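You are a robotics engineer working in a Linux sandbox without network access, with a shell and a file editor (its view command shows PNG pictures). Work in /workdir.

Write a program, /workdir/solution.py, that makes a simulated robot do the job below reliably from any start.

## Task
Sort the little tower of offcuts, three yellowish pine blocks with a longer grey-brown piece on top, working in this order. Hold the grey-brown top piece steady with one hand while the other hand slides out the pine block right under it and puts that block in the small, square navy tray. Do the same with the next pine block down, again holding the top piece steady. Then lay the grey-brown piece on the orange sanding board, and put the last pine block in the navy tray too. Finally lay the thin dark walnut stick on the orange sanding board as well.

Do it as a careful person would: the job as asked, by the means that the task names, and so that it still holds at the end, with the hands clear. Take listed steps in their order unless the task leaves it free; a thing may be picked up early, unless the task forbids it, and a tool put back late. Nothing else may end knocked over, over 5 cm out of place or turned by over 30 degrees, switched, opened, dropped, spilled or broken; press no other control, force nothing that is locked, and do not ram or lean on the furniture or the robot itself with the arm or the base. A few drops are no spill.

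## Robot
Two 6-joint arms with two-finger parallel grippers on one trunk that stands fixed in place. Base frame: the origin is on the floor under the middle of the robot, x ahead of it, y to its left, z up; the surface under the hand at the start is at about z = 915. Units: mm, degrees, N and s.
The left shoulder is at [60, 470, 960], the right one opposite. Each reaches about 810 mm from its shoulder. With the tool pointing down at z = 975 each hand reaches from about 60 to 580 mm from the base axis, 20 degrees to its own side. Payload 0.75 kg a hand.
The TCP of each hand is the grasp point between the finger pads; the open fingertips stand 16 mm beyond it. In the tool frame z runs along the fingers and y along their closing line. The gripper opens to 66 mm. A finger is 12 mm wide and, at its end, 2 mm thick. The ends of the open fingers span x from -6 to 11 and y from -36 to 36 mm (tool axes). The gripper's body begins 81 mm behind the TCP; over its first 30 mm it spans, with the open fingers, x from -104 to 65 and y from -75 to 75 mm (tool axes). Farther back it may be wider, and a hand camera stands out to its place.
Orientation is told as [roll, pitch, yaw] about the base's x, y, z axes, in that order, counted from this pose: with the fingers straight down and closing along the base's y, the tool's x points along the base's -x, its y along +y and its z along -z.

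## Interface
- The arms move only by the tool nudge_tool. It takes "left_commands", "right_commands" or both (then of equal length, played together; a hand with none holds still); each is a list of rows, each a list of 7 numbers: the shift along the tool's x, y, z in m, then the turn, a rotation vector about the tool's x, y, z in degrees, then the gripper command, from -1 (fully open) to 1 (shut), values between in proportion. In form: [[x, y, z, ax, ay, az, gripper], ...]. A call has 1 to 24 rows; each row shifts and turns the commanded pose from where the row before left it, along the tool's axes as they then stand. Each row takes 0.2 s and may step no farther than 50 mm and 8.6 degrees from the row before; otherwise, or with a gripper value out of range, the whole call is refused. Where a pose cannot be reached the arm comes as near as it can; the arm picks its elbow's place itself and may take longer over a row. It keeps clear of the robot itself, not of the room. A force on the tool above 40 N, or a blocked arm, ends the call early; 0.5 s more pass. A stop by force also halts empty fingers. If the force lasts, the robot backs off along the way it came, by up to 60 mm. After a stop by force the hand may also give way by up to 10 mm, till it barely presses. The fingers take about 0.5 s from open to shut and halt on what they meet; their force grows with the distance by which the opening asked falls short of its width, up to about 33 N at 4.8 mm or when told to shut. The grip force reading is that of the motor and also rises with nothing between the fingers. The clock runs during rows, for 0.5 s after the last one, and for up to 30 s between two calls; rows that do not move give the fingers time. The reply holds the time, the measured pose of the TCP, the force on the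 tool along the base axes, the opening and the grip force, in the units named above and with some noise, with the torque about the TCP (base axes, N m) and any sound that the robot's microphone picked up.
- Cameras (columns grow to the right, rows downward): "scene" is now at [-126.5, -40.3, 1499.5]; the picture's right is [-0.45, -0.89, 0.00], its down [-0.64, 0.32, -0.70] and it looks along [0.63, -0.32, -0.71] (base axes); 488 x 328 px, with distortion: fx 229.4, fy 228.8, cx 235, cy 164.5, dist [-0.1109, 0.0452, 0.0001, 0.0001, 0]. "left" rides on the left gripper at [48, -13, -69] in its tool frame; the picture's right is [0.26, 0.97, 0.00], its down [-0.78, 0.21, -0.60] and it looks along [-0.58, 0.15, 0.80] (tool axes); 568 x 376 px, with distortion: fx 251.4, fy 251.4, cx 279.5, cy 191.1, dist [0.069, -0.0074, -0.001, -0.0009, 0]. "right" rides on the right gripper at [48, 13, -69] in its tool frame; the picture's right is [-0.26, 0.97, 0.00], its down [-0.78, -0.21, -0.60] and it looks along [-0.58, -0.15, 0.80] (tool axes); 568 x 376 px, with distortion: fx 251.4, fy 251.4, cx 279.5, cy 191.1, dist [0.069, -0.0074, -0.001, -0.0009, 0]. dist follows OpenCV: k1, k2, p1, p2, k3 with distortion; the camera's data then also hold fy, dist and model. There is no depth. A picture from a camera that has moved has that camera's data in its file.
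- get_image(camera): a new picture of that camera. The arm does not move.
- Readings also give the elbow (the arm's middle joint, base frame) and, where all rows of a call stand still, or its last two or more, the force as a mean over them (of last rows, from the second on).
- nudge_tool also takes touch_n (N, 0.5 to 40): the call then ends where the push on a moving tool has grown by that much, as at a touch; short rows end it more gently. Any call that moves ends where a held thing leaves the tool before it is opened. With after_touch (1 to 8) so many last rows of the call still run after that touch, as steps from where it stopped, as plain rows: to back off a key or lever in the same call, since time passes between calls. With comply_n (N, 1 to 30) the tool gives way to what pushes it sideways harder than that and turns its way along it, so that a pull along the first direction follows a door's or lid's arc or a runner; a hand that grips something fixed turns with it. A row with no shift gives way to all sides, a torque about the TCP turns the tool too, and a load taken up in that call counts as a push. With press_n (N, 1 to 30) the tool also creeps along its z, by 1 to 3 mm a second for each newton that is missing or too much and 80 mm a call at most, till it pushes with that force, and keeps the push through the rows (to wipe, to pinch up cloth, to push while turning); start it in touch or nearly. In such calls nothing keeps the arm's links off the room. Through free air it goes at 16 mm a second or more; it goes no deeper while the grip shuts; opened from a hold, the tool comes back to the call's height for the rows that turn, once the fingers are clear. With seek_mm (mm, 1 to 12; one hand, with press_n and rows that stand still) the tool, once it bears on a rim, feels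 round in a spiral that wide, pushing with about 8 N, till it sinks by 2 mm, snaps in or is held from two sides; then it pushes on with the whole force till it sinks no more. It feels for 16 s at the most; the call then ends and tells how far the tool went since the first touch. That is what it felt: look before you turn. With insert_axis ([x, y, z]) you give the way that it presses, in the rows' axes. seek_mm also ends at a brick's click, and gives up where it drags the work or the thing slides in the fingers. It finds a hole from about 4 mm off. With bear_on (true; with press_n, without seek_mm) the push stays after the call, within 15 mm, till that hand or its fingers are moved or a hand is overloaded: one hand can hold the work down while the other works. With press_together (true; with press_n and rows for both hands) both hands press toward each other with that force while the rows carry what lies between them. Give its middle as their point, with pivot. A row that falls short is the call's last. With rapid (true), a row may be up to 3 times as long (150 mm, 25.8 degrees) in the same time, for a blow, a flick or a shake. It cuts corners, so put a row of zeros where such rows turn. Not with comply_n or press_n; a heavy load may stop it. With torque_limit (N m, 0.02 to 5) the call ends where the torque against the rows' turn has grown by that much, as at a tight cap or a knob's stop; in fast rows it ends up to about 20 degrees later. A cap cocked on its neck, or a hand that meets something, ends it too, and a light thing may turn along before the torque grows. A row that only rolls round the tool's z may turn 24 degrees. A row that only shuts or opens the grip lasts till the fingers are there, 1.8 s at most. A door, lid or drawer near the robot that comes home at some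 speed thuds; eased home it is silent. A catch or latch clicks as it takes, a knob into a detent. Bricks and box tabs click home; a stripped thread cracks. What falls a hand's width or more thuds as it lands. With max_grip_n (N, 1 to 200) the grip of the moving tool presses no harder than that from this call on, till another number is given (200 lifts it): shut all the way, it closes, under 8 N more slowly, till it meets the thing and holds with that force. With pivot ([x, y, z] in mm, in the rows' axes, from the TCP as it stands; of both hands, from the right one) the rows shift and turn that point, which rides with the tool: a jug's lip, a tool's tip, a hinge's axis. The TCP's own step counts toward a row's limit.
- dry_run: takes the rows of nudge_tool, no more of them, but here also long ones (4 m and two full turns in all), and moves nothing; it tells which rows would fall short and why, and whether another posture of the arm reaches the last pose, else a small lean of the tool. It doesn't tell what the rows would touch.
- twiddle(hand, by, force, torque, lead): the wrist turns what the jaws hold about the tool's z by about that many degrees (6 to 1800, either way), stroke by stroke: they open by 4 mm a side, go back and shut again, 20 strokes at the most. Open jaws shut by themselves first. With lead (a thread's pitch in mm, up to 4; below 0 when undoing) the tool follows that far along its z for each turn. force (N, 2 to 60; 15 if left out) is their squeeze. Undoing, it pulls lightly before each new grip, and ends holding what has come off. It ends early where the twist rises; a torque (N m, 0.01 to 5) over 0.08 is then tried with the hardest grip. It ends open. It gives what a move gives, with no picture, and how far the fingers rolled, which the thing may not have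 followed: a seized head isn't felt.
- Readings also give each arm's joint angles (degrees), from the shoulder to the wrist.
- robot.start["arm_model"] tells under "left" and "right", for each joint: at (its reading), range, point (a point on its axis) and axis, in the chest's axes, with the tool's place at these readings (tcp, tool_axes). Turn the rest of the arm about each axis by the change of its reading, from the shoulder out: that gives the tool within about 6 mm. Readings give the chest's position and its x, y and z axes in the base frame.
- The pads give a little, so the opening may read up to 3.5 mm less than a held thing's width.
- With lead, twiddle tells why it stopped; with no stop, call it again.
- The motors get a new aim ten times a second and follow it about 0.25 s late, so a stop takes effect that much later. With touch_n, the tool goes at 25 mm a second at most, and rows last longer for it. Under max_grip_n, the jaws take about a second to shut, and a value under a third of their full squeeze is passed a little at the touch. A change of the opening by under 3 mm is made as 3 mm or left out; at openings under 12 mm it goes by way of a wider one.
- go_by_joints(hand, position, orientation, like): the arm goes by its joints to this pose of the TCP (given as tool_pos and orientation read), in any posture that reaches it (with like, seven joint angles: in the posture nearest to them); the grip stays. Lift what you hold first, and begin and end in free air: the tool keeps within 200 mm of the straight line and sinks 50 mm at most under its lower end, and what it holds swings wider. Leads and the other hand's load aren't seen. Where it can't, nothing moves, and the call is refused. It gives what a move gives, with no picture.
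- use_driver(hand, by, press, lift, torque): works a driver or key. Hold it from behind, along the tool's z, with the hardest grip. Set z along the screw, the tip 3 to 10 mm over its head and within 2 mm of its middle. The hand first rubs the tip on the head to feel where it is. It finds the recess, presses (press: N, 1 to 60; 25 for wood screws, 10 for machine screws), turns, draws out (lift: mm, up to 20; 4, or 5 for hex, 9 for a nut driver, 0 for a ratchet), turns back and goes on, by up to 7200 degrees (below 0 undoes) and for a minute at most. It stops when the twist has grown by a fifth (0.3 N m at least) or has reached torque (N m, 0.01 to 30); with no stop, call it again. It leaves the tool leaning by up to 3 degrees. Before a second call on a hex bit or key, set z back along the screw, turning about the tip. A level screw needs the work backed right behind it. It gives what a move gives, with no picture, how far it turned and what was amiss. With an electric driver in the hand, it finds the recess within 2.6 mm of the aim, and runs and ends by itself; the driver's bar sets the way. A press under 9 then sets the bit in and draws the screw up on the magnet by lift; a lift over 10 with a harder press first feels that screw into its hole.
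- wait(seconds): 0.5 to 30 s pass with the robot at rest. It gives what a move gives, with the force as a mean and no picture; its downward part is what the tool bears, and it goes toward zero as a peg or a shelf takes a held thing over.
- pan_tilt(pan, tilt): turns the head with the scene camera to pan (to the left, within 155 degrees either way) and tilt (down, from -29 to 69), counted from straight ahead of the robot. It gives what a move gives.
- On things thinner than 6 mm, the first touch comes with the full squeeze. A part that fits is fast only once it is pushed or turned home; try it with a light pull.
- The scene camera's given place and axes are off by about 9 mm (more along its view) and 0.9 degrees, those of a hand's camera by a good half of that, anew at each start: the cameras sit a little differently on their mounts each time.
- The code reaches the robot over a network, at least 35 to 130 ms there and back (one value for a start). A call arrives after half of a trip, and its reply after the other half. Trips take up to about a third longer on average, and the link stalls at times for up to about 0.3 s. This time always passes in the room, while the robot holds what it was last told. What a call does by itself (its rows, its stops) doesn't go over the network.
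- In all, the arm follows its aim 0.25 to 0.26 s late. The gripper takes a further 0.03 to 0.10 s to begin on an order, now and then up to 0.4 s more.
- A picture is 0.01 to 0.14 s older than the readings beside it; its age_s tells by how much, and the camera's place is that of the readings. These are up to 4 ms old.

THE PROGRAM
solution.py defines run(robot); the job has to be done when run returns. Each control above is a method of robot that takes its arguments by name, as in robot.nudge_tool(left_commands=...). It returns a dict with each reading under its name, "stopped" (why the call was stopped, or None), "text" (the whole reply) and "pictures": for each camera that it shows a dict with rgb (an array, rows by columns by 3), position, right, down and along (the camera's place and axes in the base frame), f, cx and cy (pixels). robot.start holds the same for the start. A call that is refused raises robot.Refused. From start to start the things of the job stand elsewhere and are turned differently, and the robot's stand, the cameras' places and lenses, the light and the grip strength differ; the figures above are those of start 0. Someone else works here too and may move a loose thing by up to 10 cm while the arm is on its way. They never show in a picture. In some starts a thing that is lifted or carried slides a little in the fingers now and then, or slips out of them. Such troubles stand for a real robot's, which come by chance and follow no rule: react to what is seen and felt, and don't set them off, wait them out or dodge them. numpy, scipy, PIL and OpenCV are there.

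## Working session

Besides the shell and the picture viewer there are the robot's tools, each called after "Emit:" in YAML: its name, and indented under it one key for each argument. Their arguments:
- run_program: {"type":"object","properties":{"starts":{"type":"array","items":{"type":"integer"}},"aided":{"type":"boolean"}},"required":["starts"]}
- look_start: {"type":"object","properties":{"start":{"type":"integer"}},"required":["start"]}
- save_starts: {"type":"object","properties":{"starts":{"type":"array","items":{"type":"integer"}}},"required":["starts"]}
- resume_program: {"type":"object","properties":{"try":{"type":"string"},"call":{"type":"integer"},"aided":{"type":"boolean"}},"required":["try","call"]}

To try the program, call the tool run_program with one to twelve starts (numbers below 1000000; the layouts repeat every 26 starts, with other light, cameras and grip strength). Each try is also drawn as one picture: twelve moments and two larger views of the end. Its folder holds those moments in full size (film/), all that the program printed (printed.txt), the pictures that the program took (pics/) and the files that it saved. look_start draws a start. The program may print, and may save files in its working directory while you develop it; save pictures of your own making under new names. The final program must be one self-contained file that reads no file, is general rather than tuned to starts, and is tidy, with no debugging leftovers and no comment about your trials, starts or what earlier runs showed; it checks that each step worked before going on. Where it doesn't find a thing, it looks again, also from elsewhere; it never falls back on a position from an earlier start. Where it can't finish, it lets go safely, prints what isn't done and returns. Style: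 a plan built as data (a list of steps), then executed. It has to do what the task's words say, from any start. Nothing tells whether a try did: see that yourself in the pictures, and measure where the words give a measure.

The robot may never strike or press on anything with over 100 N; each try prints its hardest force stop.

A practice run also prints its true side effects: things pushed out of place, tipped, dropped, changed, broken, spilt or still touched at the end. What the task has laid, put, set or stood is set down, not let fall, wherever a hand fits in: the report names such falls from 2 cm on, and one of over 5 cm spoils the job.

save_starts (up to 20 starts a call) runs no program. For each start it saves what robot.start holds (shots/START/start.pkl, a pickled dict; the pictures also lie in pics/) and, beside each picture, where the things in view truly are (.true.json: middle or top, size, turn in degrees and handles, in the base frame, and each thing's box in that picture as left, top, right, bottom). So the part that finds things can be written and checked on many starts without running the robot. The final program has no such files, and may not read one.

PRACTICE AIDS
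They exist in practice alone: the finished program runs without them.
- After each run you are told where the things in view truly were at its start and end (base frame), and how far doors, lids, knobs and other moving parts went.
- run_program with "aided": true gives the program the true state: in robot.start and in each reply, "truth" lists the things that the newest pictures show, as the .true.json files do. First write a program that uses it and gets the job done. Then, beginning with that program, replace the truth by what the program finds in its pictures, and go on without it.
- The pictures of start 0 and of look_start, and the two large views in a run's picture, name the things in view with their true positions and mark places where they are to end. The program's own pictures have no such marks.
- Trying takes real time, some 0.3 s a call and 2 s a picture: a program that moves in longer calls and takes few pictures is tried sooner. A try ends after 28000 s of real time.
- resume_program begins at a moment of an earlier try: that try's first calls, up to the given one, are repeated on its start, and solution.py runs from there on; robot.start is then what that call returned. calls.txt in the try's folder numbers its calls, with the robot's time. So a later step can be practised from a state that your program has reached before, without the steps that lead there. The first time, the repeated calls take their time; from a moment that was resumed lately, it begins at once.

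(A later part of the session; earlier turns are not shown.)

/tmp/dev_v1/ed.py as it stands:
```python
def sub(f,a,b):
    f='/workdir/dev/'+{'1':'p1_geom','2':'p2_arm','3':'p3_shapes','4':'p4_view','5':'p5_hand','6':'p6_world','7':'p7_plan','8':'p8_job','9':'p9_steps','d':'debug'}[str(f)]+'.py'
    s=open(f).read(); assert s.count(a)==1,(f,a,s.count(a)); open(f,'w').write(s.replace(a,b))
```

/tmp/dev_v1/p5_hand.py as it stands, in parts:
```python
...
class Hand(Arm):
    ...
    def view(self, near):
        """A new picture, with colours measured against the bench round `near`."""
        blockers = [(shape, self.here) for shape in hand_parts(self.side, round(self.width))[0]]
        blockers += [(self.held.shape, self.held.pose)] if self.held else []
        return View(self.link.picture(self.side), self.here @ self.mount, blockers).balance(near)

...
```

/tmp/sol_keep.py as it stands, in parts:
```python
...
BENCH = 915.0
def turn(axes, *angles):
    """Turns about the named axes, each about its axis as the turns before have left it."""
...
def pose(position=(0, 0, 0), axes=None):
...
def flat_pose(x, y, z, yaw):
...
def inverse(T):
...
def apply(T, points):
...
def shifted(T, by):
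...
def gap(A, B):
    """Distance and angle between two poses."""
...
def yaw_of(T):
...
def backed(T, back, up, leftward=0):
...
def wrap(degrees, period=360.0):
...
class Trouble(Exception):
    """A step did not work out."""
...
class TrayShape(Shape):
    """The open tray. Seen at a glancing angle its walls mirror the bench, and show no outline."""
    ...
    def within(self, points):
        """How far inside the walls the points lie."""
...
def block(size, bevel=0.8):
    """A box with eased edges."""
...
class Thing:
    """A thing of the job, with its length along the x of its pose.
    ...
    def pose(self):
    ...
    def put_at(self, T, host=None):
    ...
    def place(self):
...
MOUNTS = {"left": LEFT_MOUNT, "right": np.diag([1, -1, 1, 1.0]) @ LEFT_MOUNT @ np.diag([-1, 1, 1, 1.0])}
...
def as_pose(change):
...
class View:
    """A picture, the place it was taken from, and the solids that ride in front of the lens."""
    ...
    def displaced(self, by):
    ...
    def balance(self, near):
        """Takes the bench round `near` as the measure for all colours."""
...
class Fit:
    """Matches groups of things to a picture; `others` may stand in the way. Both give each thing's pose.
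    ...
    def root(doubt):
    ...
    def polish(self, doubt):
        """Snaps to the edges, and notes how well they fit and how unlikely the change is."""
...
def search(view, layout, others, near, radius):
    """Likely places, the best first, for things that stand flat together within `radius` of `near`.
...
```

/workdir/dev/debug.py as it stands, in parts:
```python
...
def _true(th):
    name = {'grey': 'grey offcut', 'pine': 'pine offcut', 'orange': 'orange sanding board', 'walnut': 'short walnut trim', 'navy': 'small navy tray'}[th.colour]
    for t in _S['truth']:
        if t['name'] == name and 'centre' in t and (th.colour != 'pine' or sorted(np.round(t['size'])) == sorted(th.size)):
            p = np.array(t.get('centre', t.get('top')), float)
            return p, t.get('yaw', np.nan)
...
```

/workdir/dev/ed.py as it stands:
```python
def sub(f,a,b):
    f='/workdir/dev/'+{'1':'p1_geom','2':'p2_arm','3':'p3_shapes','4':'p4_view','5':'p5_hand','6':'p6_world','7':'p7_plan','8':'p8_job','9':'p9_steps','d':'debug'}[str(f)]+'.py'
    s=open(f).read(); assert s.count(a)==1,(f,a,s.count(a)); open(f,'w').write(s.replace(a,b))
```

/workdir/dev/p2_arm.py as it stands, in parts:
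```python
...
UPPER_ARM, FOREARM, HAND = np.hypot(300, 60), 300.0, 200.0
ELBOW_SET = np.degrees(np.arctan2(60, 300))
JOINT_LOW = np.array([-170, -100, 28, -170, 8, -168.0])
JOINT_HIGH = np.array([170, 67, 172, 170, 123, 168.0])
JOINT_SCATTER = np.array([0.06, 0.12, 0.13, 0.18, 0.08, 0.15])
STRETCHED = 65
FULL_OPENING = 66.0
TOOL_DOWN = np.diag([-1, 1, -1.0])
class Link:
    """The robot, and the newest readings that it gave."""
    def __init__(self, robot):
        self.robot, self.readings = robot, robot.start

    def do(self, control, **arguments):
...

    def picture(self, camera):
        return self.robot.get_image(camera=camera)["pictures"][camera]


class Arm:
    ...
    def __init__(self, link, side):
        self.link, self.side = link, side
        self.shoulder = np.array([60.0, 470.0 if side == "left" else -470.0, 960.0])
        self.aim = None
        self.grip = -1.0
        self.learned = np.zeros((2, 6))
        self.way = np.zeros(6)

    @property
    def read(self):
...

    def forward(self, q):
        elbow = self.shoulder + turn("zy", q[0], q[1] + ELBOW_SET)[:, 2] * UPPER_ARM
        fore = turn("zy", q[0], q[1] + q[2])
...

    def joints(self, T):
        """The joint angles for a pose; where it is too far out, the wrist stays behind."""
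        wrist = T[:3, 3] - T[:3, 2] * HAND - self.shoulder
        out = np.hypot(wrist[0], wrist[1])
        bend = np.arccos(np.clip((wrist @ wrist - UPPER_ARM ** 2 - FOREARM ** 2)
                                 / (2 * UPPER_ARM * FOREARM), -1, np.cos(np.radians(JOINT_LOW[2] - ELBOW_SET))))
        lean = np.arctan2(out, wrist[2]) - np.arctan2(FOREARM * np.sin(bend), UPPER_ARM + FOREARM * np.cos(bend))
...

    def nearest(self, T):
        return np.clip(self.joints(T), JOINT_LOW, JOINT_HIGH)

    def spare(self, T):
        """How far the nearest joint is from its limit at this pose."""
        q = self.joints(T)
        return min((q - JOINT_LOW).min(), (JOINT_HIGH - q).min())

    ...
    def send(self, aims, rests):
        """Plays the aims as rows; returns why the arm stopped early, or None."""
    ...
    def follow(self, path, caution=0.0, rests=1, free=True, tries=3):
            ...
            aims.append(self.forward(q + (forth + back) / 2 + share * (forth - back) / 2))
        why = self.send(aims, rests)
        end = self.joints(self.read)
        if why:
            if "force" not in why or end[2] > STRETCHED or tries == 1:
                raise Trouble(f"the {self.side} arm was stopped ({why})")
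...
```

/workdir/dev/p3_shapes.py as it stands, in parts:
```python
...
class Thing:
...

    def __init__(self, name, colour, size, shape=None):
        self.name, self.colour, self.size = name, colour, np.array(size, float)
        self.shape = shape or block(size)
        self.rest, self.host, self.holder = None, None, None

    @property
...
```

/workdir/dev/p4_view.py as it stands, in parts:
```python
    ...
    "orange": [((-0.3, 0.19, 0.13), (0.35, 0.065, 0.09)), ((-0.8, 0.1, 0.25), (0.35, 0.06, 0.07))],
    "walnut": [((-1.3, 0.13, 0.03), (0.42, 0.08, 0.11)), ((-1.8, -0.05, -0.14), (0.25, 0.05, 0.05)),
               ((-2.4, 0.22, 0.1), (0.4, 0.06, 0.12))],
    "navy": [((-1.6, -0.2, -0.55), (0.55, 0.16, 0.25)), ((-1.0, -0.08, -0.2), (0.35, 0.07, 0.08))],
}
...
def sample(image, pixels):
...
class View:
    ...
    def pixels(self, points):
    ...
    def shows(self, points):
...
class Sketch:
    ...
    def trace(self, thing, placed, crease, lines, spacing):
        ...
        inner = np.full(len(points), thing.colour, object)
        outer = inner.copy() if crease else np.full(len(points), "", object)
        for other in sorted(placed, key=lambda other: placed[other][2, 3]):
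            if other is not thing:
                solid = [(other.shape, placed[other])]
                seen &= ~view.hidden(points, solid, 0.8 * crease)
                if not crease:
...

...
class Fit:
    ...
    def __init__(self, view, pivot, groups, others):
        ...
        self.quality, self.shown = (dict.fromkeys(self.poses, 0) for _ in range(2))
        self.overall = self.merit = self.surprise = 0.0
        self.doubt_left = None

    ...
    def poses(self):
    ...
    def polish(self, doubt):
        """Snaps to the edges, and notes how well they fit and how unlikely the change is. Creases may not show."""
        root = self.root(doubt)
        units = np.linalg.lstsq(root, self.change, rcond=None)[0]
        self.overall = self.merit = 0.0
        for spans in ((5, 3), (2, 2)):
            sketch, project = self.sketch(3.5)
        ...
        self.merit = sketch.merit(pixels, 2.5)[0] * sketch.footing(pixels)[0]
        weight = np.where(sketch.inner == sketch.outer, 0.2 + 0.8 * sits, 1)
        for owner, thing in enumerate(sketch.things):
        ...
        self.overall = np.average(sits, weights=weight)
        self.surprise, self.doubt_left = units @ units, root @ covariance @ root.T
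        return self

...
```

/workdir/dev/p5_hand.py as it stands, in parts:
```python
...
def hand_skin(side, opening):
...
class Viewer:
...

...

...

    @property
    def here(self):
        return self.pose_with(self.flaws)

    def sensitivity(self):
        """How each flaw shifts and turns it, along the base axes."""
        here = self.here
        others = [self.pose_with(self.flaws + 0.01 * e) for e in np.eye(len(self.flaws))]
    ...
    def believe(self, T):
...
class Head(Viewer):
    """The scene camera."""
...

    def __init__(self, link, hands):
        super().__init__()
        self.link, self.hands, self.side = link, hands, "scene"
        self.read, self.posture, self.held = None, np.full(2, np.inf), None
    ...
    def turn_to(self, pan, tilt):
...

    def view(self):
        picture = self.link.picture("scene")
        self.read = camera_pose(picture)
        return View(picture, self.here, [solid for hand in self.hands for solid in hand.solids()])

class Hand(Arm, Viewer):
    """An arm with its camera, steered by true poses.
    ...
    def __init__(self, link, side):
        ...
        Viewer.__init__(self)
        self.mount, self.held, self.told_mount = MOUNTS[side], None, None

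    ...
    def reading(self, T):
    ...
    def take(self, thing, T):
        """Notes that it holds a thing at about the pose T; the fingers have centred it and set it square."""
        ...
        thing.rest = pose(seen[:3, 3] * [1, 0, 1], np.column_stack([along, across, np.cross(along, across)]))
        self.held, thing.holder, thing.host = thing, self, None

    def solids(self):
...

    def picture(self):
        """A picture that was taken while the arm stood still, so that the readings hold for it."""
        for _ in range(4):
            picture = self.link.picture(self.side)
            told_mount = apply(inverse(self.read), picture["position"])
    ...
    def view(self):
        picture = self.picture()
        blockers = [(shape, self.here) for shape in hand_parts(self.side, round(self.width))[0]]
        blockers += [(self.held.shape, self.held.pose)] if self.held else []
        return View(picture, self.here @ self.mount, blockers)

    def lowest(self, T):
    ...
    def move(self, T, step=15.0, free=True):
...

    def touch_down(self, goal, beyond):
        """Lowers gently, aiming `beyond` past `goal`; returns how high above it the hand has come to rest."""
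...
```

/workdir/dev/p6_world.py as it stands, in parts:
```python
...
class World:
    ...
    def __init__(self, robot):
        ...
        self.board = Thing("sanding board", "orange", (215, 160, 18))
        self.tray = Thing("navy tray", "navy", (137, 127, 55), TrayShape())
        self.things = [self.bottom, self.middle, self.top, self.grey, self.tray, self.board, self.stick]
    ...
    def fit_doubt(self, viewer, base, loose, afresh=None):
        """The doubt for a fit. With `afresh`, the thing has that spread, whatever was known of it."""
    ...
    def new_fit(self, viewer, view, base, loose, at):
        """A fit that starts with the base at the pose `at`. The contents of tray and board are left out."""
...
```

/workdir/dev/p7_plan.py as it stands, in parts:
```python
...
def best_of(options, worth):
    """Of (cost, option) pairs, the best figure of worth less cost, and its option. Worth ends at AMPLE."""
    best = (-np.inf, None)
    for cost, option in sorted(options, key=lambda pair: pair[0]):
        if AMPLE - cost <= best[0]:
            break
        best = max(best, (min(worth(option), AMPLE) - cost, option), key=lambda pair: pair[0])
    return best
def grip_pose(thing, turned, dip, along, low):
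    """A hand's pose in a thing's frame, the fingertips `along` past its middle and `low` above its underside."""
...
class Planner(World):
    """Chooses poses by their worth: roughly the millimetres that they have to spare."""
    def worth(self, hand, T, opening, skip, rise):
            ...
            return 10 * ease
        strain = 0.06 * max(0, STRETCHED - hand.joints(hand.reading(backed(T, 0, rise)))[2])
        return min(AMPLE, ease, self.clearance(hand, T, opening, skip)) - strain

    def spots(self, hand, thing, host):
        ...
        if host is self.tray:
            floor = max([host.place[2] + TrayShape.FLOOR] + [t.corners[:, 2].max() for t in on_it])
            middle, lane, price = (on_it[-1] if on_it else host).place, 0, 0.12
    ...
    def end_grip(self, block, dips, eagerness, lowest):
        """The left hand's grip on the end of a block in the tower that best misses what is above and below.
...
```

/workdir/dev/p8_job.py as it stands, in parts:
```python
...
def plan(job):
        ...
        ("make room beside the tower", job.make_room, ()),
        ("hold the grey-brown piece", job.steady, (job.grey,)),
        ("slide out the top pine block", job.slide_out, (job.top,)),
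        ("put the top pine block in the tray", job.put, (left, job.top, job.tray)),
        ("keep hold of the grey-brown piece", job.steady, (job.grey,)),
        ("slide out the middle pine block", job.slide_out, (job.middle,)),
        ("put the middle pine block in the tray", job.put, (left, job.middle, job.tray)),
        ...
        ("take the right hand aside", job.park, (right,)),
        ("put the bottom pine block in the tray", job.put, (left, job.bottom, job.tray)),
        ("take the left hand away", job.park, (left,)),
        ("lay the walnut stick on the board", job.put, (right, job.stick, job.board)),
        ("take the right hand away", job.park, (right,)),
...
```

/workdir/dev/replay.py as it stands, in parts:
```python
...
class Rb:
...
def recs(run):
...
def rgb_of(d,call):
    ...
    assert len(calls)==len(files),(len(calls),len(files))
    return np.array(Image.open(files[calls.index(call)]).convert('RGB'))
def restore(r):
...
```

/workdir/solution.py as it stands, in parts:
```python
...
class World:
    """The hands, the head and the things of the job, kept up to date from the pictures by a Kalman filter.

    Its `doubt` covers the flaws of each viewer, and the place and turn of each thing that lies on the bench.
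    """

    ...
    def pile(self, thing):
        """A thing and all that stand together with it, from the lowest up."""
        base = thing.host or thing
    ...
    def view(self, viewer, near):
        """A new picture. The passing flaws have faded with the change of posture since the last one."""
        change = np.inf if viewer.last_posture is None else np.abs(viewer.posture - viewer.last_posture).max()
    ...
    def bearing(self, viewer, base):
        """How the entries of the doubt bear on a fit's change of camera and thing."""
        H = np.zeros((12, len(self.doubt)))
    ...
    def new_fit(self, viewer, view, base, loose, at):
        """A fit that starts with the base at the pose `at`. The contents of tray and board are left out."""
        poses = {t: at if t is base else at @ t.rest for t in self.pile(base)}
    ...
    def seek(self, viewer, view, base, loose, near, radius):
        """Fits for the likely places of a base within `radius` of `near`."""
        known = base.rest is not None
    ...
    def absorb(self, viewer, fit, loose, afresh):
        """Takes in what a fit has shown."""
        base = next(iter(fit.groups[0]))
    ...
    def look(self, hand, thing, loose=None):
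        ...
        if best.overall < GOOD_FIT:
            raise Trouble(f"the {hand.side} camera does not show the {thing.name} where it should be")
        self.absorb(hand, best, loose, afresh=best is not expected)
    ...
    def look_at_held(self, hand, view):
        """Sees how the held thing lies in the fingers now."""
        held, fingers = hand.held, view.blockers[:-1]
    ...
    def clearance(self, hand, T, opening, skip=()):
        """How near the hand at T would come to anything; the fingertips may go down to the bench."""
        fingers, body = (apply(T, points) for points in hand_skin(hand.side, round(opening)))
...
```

```bash
cd /workdir; cat > /tmp/a.py <<'E'
src=open('/workdir/dev/replay.py').read(); exec(src)
exec(open('/workdir/dev/p4_view.py').read().replace("0.2 + 0.8 * sits","1"))
np.set_printoptions(precision=2)
for run in ['012_start1','012_start2','012_start7','012_start8']+['014_start%d'%s for s in (3,5,9,10,11,12,13,14,15,17)]:
    R=recs(run)
    r=[r for r in R if r['thing']=='navy tray'][0]; j,h,t,l=restore(r); v=j.view(h,t.place)
    tr=[x for x in r['truth'] if 'navy' in x['name'] and 'centre' in x][0]
    d=j.fit_doubt(h,t,{},(10,10,5))
    fs=[j.new_fit(h,v,t,{},flat_pose(*t.place,tr['yaw']+y)).run(d) for y in (0,90)]
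    print(run,' | '.join('q%.2f m%.2f s%.0f e%s'%(f.overall,f.merit,f.surprise,(f.poses[t][:2,3]-tr['centre'][:2]).round()) for f in fs),end='  ')
    for r in R:
      if r['thing'].startswith('wal'):
        j,h,s,l=restore(r); v=j.view(h,s.place); T=s.pose
        tr=[x for x in r['truth'] if 'walnut' in x['name'] and 'centre' in x]
        sg=np.sign(apply(inverse(T),v.eye[:3,3])[0]); P=apply(T,[[sg*55,0,0]])
        if v.shows(P)[0]:
          px=v.pixels(P)[None]; c=np.log(sample(v.rgb,px)[0][0]+3)
          b=np.log(np.median(h.tints,0)); L=np.log(np.percentile(v.rgb[...,1],80)+3)
          g=c[1]-L; print(np.array([g,c[0]-c[1]-b[0]+.07*g,c[1]-c[2]+b[2]+.07*g]),end='')
    print()
E
OMP_NUM_THREADS=1 python /tmp/a.py
```

```text
012_start1 q0.72 m0.67 s2 e[ 2. -4.] | q0.55 m0.63 s0 e[ 8. -0.]  
012_start2 q0.80 m0.67 s1 e[ 3. -1.] | q0.80 m0.38 s2 e[-2.  2.]  
012_start7 q0.70 m0.61 s1 e[ -2. -10.] | q0.56 m0.54 s0 e[ 5. -7.]  [-1.36 -0.04 -0.12]
012_start8 q0.81 m0.54 s1 e[ 3. -4.] | q0.67 m0.54 s1 e[11. -4.]  [-1.55 -0.03 -0.18][-1.4  -0.03 -0.13][-1.23 -0.06 -0.09]
014_start3 q0.86 m0.42 s1 e[ 2. -1.] | q0.53 m0.36 s3 e[18. -7.]  Traceback (most recent call last):
  File "/tmp/a.py", line 13, in <module>
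    j,h,s,l=restore(r); v=j.view(h,s.place); T=s.pose
            ~~~~~~~^^^
  File "<string>", line 25, in restore
  File "<string>", line 15, in rgb_of
ValueError: 320 is not in list
```

```bash
cd /workdir; sed -i 's/files\[calls.index(call)\]/files[max(i for i,c in enumerate(calls) if c<=call)]/' dev/replay.py; OMP_NUM_THREADS=1 python /tmp/a.py | tail -n 10
```

```text
014_start3 q0.86 m0.42 s1 e[ 2. -1.] | q0.53 m0.36 s3 e[18. -7.]  
014_start5 q0.80 m0.59 s2 e[4. 3.] | q0.64 m0.44 s2 e[19. -1.]  [-1.43 -0.11 -0.17][-1.15 -0.09 -0.17]
014_start9 q0.74 m0.69 s2 e[-2. -3.] | q0.55 m0.58 s0 e[ 7. -3.]  
014_start10 q0.76 m0.68 s2 e[10.  6.] | q0.59 m0.65 s5 e[20. -5.]  
014_start11 q0.80 m0.66 s3 e[ 1. -5.] | q0.59 m0.41 s1 e[ 1. -1.]  [-1.66 -0.09 -0.19][-1.49 -0.1  -0.13][-1.41 -0.09 -0.16]
014_start12 q0.84 m0.67 s1 e[-1. -0.] | q0.55 m0.40 s4 e[-5.  5.]  
014_start13 q0.81 m0.65 s2 e[2. 3.] | q0.61 m0.64 s4 e[19. -6.]  
014_start14 q0.89 m0.74 s1 e[-1. -3.] | q0.66 m0.63 s1 e[-1. -8.]  
014_start15 q0.77 m0.71 s3 e[5. 1.] | q0.58 m0.67 s3 e[ 14. -10.]  
014_start17 q0.82 m0.79 s2 e[7. 7.] | q0.61 m0.47 s4 e[ 6. 11.]  [-1.53 -0.11 -0.16][-1.35 -0.08 -0.17]
```

```bash
cd /workdir; cp -r dev /tmp/dev_v2; python - <<'E'
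exec(open('/workdir/dev/ed.py').read())
# ---- arm
sub(2,"JOINT_LOW = np.array([-170, -100, 28,","JOINT_LOW = np.array([-170, -100, 2,")
sub(2,"STRETCHED = 65\n","STRETCHED, FULL_STRETCH = 540, 599\n")
sub(2,'''    def joints(self, T):
        """The joint angles for a pose; where it is too far out, the wrist stays behind."""
''','''    def stretch(self, T):
        """How far the wrist is from the shoulder at this pose."""
        return np.linalg.norm(T[:3, 3] - T[:3, 2] * HAND - self.shoulder)

    def joints(self, T, reach=UPPER_ARM + FOREARM):
        """The joint angles for a pose; where that is out of reach, the wrist stays behind."""
''')
sub(2,'''        bend = np.arccos(np.clip((wrist @ wrist - UPPER_ARM ** 2 - FOREARM ** 2)
                                 / (2 * UPPER_ARM * FOREARM), -1, np.cos(np.radians(JOINT_LOW[2] - ELBOW_SET))))''',
'''        bend = np.arccos(np.clip((min(self.stretch(T), reach) ** 2 - UPPER_ARM ** 2 - FOREARM ** 2)
                                 / (2 * UPPER_ARM * FOREARM), -1, 1))''')
sub(2,"np.clip(self.joints(T), JOINT_LOW, JOINT_HIGH)","np.clip(self.joints(T, FULL_STRETCH), JOINT_LOW, JOINT_HIGH)")
sub(2,"        q = self.joints(T)\n        return min(","        q = self.joints(T, FULL_STRETCH)\n        return min(")
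sub(2,"end[2] > STRETCHED or","self.stretch(self.read) < STRETCHED - 30 or")
sub(2,'''        why = self.send(aims, rests)
        end =''','''        why = self.send(aims, rests)
        self.link.check_grips()
        end =''')
sub(2,'''        self.robot, self.readings = robot, robot.start
''','''        self.robot, self.readings, self.arms = robot, robot.start, []
''')
sub(2,'''    def picture(self, camera):
        return''','''    def check_grips(self):
        for arm in self.arms:
            if arm.emptied:
                raise Trouble(f"the {arm.held.name} has slipped from the {arm.side} hand")

    def picture(self, camera):
        return''')
sub(2,'''        self.aim = None
        self.grip = -1.0
''','''        self.aim, self.grip, self.held = None, -1.0, None
''')
sub(2,"        self.way = np.zeros(6)\n","        self.way = np.zeros(6)\n        link.arms.append(self)\n")
sub(2,'''    def forward(self, q):''','''    @property
    def emptied(self):
        return self.held is not None and not -5 < self.width - self.held.size[1] < 4

    def forward(self, q):''')
# ---- hand
sub(5,"self.mount, self.held, self.told_mount = MOUNTS[side], None, None","self.mount, self.fallback = MOUNTS[side], None")
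s=open('/workdir/dev/p5_hand.py').read()
a=s.index("    def picture(self):"); b=s.index("    def view(self):\n        picture = self.picture()")
s=s[:a]+s[b:]
s=s.replace("        picture = self.picture()\n        blockers","        blockers").replace("View(picture, self.here @","View(self.link.picture(self.side), self.here @").replace("self.picture()","self.link.picture(self.side)")
open('/workdir/dev/p5_hand.py','w').write(s)
sub(5,"self.held, thing.holder, thing.host = thing, self, None","self.held, thing.holder, thing.host, thing.fallen = thing, self, None, False")
sub(5,'''    def __init__(self, link, hands):
        super().__init__()
        self.link, self.hands, self.side = link, hands, "scene"''','''    def __init__(self, link):
        super().__init__()
        self.link, self.side = link, "scene"''')
sub(5,"for hand in self.hands for","for hand in self.link.arms for")
sub(5,'''    def touch_down(self''','''    def withdraw(self):
        """Draws the empty fingers back from whatever they are at."""
        if self.lowest(self.here) < self.SAFE_HEIGHT - 15:
            self.fingers(min(self.width + 9, FULL_OPENING))
            self.move(self.here @ pose((0, 0, -70)), 8, free=False)

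    def touch_down(self''')
# ---- shapes
sub(3,'''    def __init__(self, name, colour, size, shape=None):
        self.name, self.colour, self.size = name, colour, np.array(size, float)
        self.shape = shape or block(size)
        self.rest, self.host, self.holder = None, None, None
''','''    def __init__(self, name, colour, size, shape=None, end_colour=None):
        self.name, self.colour, self.end_colour = name, colour, end_colour or colour
        self.size, self.shape = np.array(size, float), shape or block(size)
        self.rest, self.host, self.holder, self.fallen = None, None, None, False

    def roll_over(self):
        """From now on it is taken to lie on its other long face."""
        self.size = self.size[[0, 2, 1]]
        self.shape = block(self.size)

    def spread(self, shift, yaw):
        """The spread of its pose. Only what has fallen can be tilted or at an unknown height."""
        return np.array([shift, shift, 7 * self.fallen, 7 * self.fallen, 8 * self.fallen, yaw])
''')
sub(3,'''    @property
    def corners(self):
        return apply(self.pose, self.shape.points)
''','''    @property
    def top(self):
        return apply(self.pose, self.shape.points)[:, 2].max()

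    def covers(self, point):
        return np.all(np.abs(apply(inverse(self.pose), point)[:2]) < self.size[:2] / 2)
''')
# ---- view
sub(4,'''((-1.8, -0.05, -0.14), (0.25, 0.05, 0.05)),
               ((-2.4, 0.22, 0.1), (0.4, 0.06, 0.12))],''','''((-2.4, 0.22, 0.1), (0.4, 0.06, 0.12))],
    "sawn walnut": [((-1.6, -0.07, -0.15), (0.45, 0.08, 0.08))],''')
sub(4,'''        outer = inner.copy() if crease else np.full(len(points), "", object)
''','''        outer = inner.copy() if crease else np.full(len(points), "", object)
        along = apply(inverse(placed[thing]), np.vstack([points, eye]))[:, 0] / (thing.size[0] / 2)
        if not crease and abs(along[-1]) > 1.15:
            inner[along[:-1] * np.sign(along[-1]) > 0.975] = thing.end_colour
''')
sub(4,"self.overall = self.merit = self.surprise = 0.0\n        self.doubt_left = None","self.overall = self.merit = self.standing = 0.0\n        self.doubt_left = None")
sub(4,"        self.overall = self.merit = 0.0\n        for spans","        self.overall = self.merit = self.standing = 0.0\n        for spans")
sub(4,'''        self.surprise, self.doubt_left = units @ units, root @ covariance @ root.T
''','''        self.standing = sits.mean() + 0.3 * self.merit - 0.004 * units @ units
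        self.doubt_left = root @ covariance @ root.T
''')
sub(4,'''"""Snaps to the edges, and notes how well they fit and how unlikely the change is. Creases may not show."""''',
'''"""Snaps to the edges and notes how well they fit: `overall` forgives creases that do not show,
        and `standing`, for comparing fits, also counts the colours and how likely the change is."""''')
# ---- plan
sub(7,'''        strain = 0.06 * max(0, STRETCHED - hand.joints(hand.reading(backed(T, 0, rise)))[2])
''','''        strain = (0.03 * max(0, hand.stretch(backed(T, 0, rise)) - STRETCHED)
                  + 0.5 * max(0, hand.stretch(T) - FULL_STRETCH + 8))
''')
sub(7,"[t.corners[:, 2].max() for t in on_it]","[t.top for t in on_it]")
sub(7,'''        best = (-np.inf, None)
        for cost, grip in sorted(((0.05 * abs(dip - dips[0]) + 0.06 * abs(along - alongs[0]),
                                   grip_pose(thing, turned, dip, along, low))
                                  for dip in dips for along in alongs for turned in (0, 180)), key=lambda pair: pair[0]):
''','''        options, best = [], (-np.inf, None)
        for dip, along, turned in itertools.product(dips, alongs, (0, 180)):
            grip = grip_pose(thing, turned, dip, along, low)
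            swing = gap(hand.here, thing.pose @ grip)[1]
            options.append((0.05 * abs(dip - dips[0]) + 0.06 * abs(along - alongs[0]) + 0.012 * max(0, swing - 60), grip))
        for cost, grip in sorted(options, key=lambda pair: pair[0]):
''')
E
cat > dev/p6_world.py <<'E'

# ------------------------------------------------------------ what lies where

WORK_MIDDLE, WORK_RADIUS = np.array([480.0, -80.0, BENCH]), 430
HEAD_POSES = [(-8, 45), (-28, 42), (12, 42), (-8, 35)]
GOOD_FIT = 0.58


def doubt_of(*spreads):
    return np.diag(np.square(np.concatenate(spreads, dtype=float)))


class World:
    """The hands, the head and the things of the job, kept up to date from the pictures by a Kalman filter.

    Its `doubt` covers the flaws of each viewer, and the pose of each thing that lies on the bench.
    """

    def __init__(self, robot):
        self.link = Link(robot)
        self.left, self.right, self.head = Hand(self.link, "left"), Hand(self.link, "right"), Head(self.link)
        self.viewers = [self.left, self.right, self.head]
        self.top = Thing("top pine block", "pine", (100, 30, 18))
        self.middle = Thing("middle pine block", "pine", (85, 30, 15))
        self.bottom = Thing("bottom pine block", "pine", (85, 30, 12))
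        self.grey = Thing("grey-brown piece", "grey", (130, 40, 12))
        self.stick = Thing("walnut stick", "walnut", (110, 12, 10), end_colour="sawn walnut")
        self.board = Thing("sanding board", "orange", (215, 160, 18))
        self.tray = Thing("navy tray", "navy", (137, 127, 55), TrayShape())
        self.things = [self.bottom, self.middle, self.top, self.grey, self.tray, self.board, self.stick]
        self.lost = []
        height = self.bottom.size[2] / 2
        for thing in (self.middle, self.top, self.grey):
            thing.host, thing.rest = self.bottom, pose((0, 0, height + thing.size[2] / 2))
            height += thing.size[2]
        self.doubt = doubt_of(*[viewer.SPREAD for viewer in self.viewers], np.zeros(6 * len(self.things)))
        ends = np.cumsum([len(viewer.SPREAD) for viewer in self.viewers] + [6] * len(self.things))
        self.slots = dict(zip(self.viewers + self.things, np.split(np.arange(len(self.doubt)), ends)))

    def other(self, hand):
        return self.right if hand is self.left else self.left

    def pile(self, thing):
        """A thing and all that stand together with it, from the lowest up."""
        base = thing.host or thing
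        return [base] + sorted((t for t in self.things if t.host is base), key=lambda t: t.rest[2, 3])

    def placed(self, but=()):
        return {t: t.pose for t in self.things if t not in but and (t.host or t).rest is not None}

    def level_under(self, thing, place):
        """The height at which a thing would come to lie if it were let down at this place."""
        under = [t for t in self.placed([thing]) if not t.holder and t.covers(place)]
        tops = [t.place[2] + TrayShape.FLOOR if t is self.tray else t.top for t in under]
        return max([BENCH] + [top for top in tops if top < place[2] + 3]) + thing.size[2] / 2

    def overlaps(self, thing, T):
        """Whether a thing at T would be where another piece is known to be."""
        points = apply(T, np.outer(np.linspace(-0.4, 0.4, 9), thing.size * [1, 0, 0]))
        return any(t.shape.clearance(apply(inverse(at), points)).min() < -1
                   for t, at in self.placed([self.tray, *self.pile(thing)]).items() if not t.holder)

    def loosen(self, who, keep, spread):
        """Lets the last six entries of someone's doubt fade to the share `keep`, and adds new doubt to them."""
        slots = self.slots[who][-6:]
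        self.doubt[slots] *= keep
        self.doubt[:, slots] *= keep
        self.doubt[slots, slots] += np.square(spread)

    def view(self, viewer, near):
        """A new picture. The passing flaws have faded with the change of posture since the last one."""
        change = np.inf if viewer.last_posture is None else np.abs(viewer.posture - viewer.last_posture).max()
        keep, viewer.last_posture = 0.9 * np.exp(-change / 30), viewer.posture
        viewer.flaws[-6:] *= keep
        self.loosen(viewer, keep, viewer.SPREAD[-6:] * np.sqrt(1 - keep ** 2))
        view = viewer.view().balance(near, [(t.shape, T) for t, T in self.placed().items()], viewer.tints)
        if viewer.held:
            self.look_at_held(viewer, view)
        return view

    def bearing(self, viewer, base):
        """How the entries of the doubt bear on a fit's change of camera and thing."""
        H = np.zeros((12, len(self.doubt)))
        H[:6, self.slots[viewer]] = viewer.sensitivity()
        H[np.arange(6, 12), self.slots[base]] = 1
        return H

    def fit_doubt(self, viewer, base, loose, afresh=False):
        """The doubt for a fit. With `afresh`, nothing that was known of the thing's pose counts."""
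        H = self.bearing(viewer, base)
        doubt = doubt_of(np.zeros(6), base.spread(9, 5), *loose.values())
        known = 6 if afresh else 12
        doubt[:known, :known] = H[:known] @ self.doubt @ H[:known].T
        return doubt

    def new_fit(self, viewer, view, base, loose, at):
        """A fit that starts with the base at the pose `at`. The contents of tray and board are left out."""
        poses = {t: at if t is base else at @ t.rest for t in self.pile(base)}
        group = {t: T for t, T in poses.items() if t is base or (base is self.bottom and t not in loose)}
        groups = [group] + [{t: poses.get(t, t.pose)} for t in loose]
        return Fit(view, viewer.here[:3, 3], groups, {**self.placed([viewer.held, base]), **poses})

    def seek(self, viewer, view, base, loose, near, radius):
        """Fits for the likely places of a base within `radius` of `near`."""
        yaw = -90 if base.rest is None else yaw_of(base.pose)
        level = near[2] if base.fallen else BENCH + base.size[2] / 2
        layout = self.new_fit(viewer, view, base, loose, flat_pose(0, 0, level, 0)).groups[0]
        places = search(view, layout, self.placed([viewer.held, *self.pile(base)]), near, radius)
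        places = [flat_pose(*at[:2, 3], level, yaw + wrap(yaw_of(at) - yaw, 180)) for at in places]
        doubt = self.fit_doubt(viewer, base, loose, afresh=True)
        places = [at for at in places if not self.overlaps(base, at)][:4]
        return [self.new_fit(viewer, view, base, loose, at).run(doubt) for at in places]

    def absorb(self, viewer, fit, loose, afresh):
        """Takes in what a fit has shown."""
        base = next(iter(fit.groups[0]))
        if afresh:
            self.loosen(base, 0, base.spread(60, 20))
            if not fit.polish(self.fit_doubt(viewer, base, loose)).overall:
                return
        H, true, poses = self.bearing(viewer, base), fit.camera_move @ viewer.here, fit.poses
        expected = H @ self.doubt @ H.T
        gain = self.doubt @ H.T @ np.linalg.pinv(expected, 1e-10, hermitian=True)
        self.doubt -= gain @ (expected - fit.doubt_left[:12, :12]) @ gain.T
        self.doubt = (self.doubt + self.doubt.T) / 2
        change = gain @ fit.change[:12]
        for other in self.viewers:
            other.flaws += change[self.slots[other]]
        for other in self.placed([base]):
            if not other.host and not other.holder:
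                other.rest = other.rest @ as_pose(change[self.slots[other]])
        viewer.believe(true)
        base.put_at(poses[base])
        for thing in loose:
            if fit.quality[thing] > 0.5 and fit.shown[thing] > 15:
                if thing.holder:
                    thing.holder.take(thing, poses[thing])
                else:
                    thing.put_at(poses[thing], thing.host)

    def survey(self, things, near=WORK_MIDDLE, radius=WORK_RADIUS):
        """Finds things with the scene camera, turning the head if need be; returns those that it misses."""
        missing = list(things)
        for pan, tilt in HEAD_POSES:
            if missing:
                self.head.turn_to(pan, tilt)
                view = self.view(self.head, WORK_MIDDLE)
            for thing in list(missing):
                fits = [fit for fit in self.seek(self.head, view, thing, {}, near, radius)
                        if fit.overall > GOOD_FIT and fit.merit > 0.3]
                if fits:
                    before = self.head.here
                    self.absorb(self.head, max(fits, key=lambda fit: fit.overall * fit.merit), {}, afresh=True)
                    view = view.displaced(self.head.here @ inverse(before))
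                    missing.remove(thing)
        return missing

    def glimpse(self, hand, thing, loose=None, trust=0.15):
        """Corrects the hand's pose and the place of a thing's pile from a new picture; returns the fit or None.

        `loose` gives the spreads of those things that may have moved by themselves.
        `trust` is how much better another place has to fit than the one where the pile is thought to be.
        """
        base, loose = thing.host or thing, loose or {}
        view = self.view(hand, base.place)
        self.loosen(base, 1, (0.2, 0.2, 0, 0, 0, 0.1))
        expected = self.new_fit(hand, view, base, loose, base.pose).run(self.fit_doubt(hand, base, loose))
        fits = [expected]
        if expected.overall < 0.75 or expected.standing < 0.7 or not trust:
            fits += self.seek(hand, view, base, loose, base.place, 150)
            doubt = self.fit_doubt(hand, base, loose, afresh=True)
            fits += [self.new_fit(hand, view, base, loose, base.pose @ flat_pose(0, 0, 0, yaw)).run(doubt)
                     for yaw in ((0, 90) if base is self.tray else (0,))]
        fits = [fit for fit in fits if fit.overall > GOOD_FIT
                and not (base.fallen and self.overlaps(base, fit.poses[base]))]
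        if not fits:
            return None
        best = max(fits, key=lambda fit: fit.standing + (trust + 0.02) * (fit is expected)
                   - trust * gap(fit.poses[base], base.pose)[1] / 150)
        self.absorb(hand, best, loose, afresh=best is not expected)
        return best

    def look(self, hand, thing, loose=None, trust=0.15):
        fit = self.glimpse(hand, thing, loose, trust)
        if not fit:
            self.lost.append(thing.host or thing)
            raise Trouble(f"the {hand.side} camera does not show the {thing.name} where it should be")
        return fit

    def look_at_held(self, hand, view):
        """Sees how the held thing lies in the fingers now."""
        held, fingers = hand.held, view.blockers[:-1]
        view.blockers, fits = fingers, []
        for spread in ((2, 0.7, 1.5, 1, 2, 1), (6, 0.7, 4, 1, 6, 1), (12, 0.7, 7, 1, 14, 1)):
            fits.append(Fit(view, held.place, [{held: held.pose}], {}).run(doubt_of(np.zeros(6), spread)))
            if fits[-1].overall > 0.85:
                break
        best = max(fits, key=lambda fit: fit.standing + 0.1 * (fit is fits[0]))
        if best.overall > 0.68:
            held.rest = inverse(hand.here) @ best.poses[held]
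        view.blockers = fingers + [(held.shape, held.pose)]

    def clearance(self, hand, T, opening, skip=()):
        """How near the hand at T would come to anything; the fingertips may go down to the bench."""
        fingers, body = (apply(T, points) for points in hand_skin(hand.side, round(opening)))
        least = body[:, 2].min() - BENCH
        for thing in self.things:
            if thing not in skip and np.linalg.norm(thing.place - T[:3, 3]) < 300:
                back = inverse(thing.pose)
                reaching_in = thing is self.tray and thing.shape.within(apply(back, T[:3, 3])) > 0
                room = thing.shape.room if reaching_in else thing.shape.clearance
                least = min(least, room(apply(back, fingers)).min(), thing.shape.clearance(apply(back, body)).min())
        other = self.other(hand)
        if np.linalg.norm(other.here[:3, 3] - T[:3, 3]) < 350:
            both = apply(inverse(other.here), np.vstack([fingers[::3], body]))
            least = min(least, min(shape.clearance(both).min() for shape, _ in other.solids()) - 10)
        return least
E
cat > /tmp/g2.py <<'E'
exec(open('/workdir/dev/replay.py').read())
L=pickle.load(open('/workdir/dev/layouts.pkl','rb'))
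for s in range(26):
    l=L[s];w=Planner(Rb()); w.bottom.rest=shifted(l['tower'],(0,0,-45)); tray=l['tray']; out=[]
    skin=np.vstack(hand_skin('left',50))
    def room(T,tr): return w.tray.shape.clearance(apply(inverse(tr)@T,skin)).min()
    nips=[];deeps=[]
    for b in (w.top,w.middle):
        n=b.pose@grip_pose(b,0,25,3-b.size[0]/2,b.size[2]/3); d=b.pose@grip_pose(b,0,50,14-b.size[0]/2,1)
        nips+=[backed(n,k,0) for k in (0,16,32)]+[backed(n,50,14)]
        deeps+=[backed(d,k,0) for k in range(32,107,15)]+[backed(d,56+b.size[0]/2,915+b.size[2]/2-b.place[2])]
    axes=[sg*tray[:3,k] for k in (0,1) for sg in (1,-1)]; way=max(axes,key=lambda a:a[0])
    need=next((d for d in range(0,60,2) if min(room(T,shifted(tray,d*way)) for T in nips+deeps)>=6),99)
    print(s,(tray-w.bottom.pose)[:2,3],'%.0f'%yaw_of(tray),'nip %.0f %.0f deep %.0f'%(min(room(T,tray) for T in nips[:4]),min(room(T,tray) for T in nips[4:]),min(room(T,tray) for T in deeps)),'need',need) if need else None
E
OMP_NUM_THREADS=1 python /tmp/g2.py
```

```text
1 [148.  79.] -167 nip 14 4 deep 14 need 6
4 [124.  83.] 89 nip 5 -11 deep 5 need 20
6 [99. 82.] -180 nip -12 -21 deep -13 need 52
10 [149.  75.] 102 nip 14 5 deep 19 need 2
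16 [113.3  54.8] 173 nip -5 -6 deep -5 need 14
22 [105.  83.] -82 nip -12 -17 deep -11 need 48
```

```bash
cd /workdir; cat > /tmp/g2.py <<'E'
exec(open('/workdir/dev/replay.py').read())
L=pickle.load(open('/workdir/dev/layouts.pkl','rb'))
skin=np.vstack(hand_skin('left',46))
for s in (6,22,4,16,1):
    l=L[s];w=Planner(Rb()); w.bottom.rest=shifted(l['tower'],(0,0,-45)); tray=l['tray']
    w.grey.put_at(w.grey.pose@pose((7,0,5),turn('y',2.5)))
    def room(T,tr): return w.tray.shape.clearance(apply(inverse(tr)@T,skin)).min()
    axes=[sg*tray[:3,k] for k in (0,1) for sg in (1,-1)]; way=max(axes,key=lambda a:a[0])
    for b in (w.top,w.middle):
        o=[]
        for dip in (25,28,31,35,40,45,50):
            g,r=w.end_grip(b,(dip,),0,-10); n=b.pose@g
            P=[backed(n,k,0) for k in (0,16,32)]+[backed(n,50,14)]
            need=next((d for d in range(0,60,2) if min(room(T,shifted(tray,d*way)) for T in P)>=5),99)
            o.append('d%d r%.1f n%d'%(dip,r,need))
        b.put_at(b.pose@pose((-32,0,0)),w.bottom); d=b.pose@w.end_grip(b,(50,),0.12,1)[0]
        P=[backed(d,k,0) for k in range(0,75,15)]+[backed(d,24+b.size[0]/2,915+b.size[2]/2-b.place[2])]
        need=[next((d for d in range(0,60,2) if min(room(T,shifted(tray,d*way)) for T in Q)>=5),99) for Q in (P[:-1],P[-1:])]
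        print(s,b.name[:3],' | '.join(o),'deep',need)
        b.put_at(pose((0,0,0)))
E
OMP_NUM_THREADS=1 python /tmp/g2.py
```

```text
6 top d25 r4.4 n48 | d28 r4.2 n46 | d31 r3.5 n44 | d35 r2.8 n30 | d40 r2.0 n30 | d45 r1.0 n30 | d50 r-0.1 n30 deep [22, 14]
6 mid d25 r2.2 n50 | d28 r3.3 n50 | d31 r3.2 n50 | d35 r2.4 n50 | d40 r1.6 n50 | d45 r0.2 n30 | d50 r-2.3 n30 deep [30, 20]
22 top d25 r4.4 n46 | d28 r4.2 n46 | d31 r3.5 n44 | d35 r2.8 n26 | d40 r2.0 n26 | d45 r1.0 n26 | d50 r-0.1 n26 deep [16, 10]
22 mid d25 r2.2 n46 | d28 r3.3 n46 | d31 r3.2 n46 | d35 r2.4 n46 | d40 r1.6 n46 | d45 r0.2 n26 | d50 r-2.3 n26 deep [26, 16]
4 top d25 r4.4 n18 | d28 r4.2 n18 | d31 r3.5 n18 | d35 r2.8 n0 | d40 r2.0 n0 | d45 r1.0 n0 | d50 r-0.1 n0 deep [0, 0]
4 mid d25 r2.2 n20 | d28 r3.3 n20 | d31 r3.2 n20 | d35 r2.4 n20 | d40 r1.6 n18 | d45 r0.2 n0 | d50 r-2.3 n0 deep [0, 0]
16 top d25 r4.4 n10 | d28 r4.2 n10 | d31 r3.5 n10 | d35 r2.8 n10 | d40 r2.0 n10 | d45 r1.0 n10 | d50 r-0.1 n10 deep [2, 0]
16 mid d25 r2.2 n12 | d28 r3.3 n12 | d31 r3.2 n12 | d35 r2.4 n12 | d40 r1.6 n12 | d45 r0.2 n12 | d50 r-2.3 n12 deep [10, 0]
1 top d25 r4.4 n0 | d28 r4.2 n0 | d31 r3.5 n0 | d35 r2.8 n0 | d40 r2.0 n0 | d45 r1.0 n0 | d50 r-0.1 n0 deep [0, 0]
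1 mid d25 r2.2 n0 | d28 r3.3 n0 | d31 r3.2 n0 | d35 r2.4 n0 | d40 r1.6 n0 | d45 r0.2 n0 | d50 r-2.3 n0 deep [0, 0]
```

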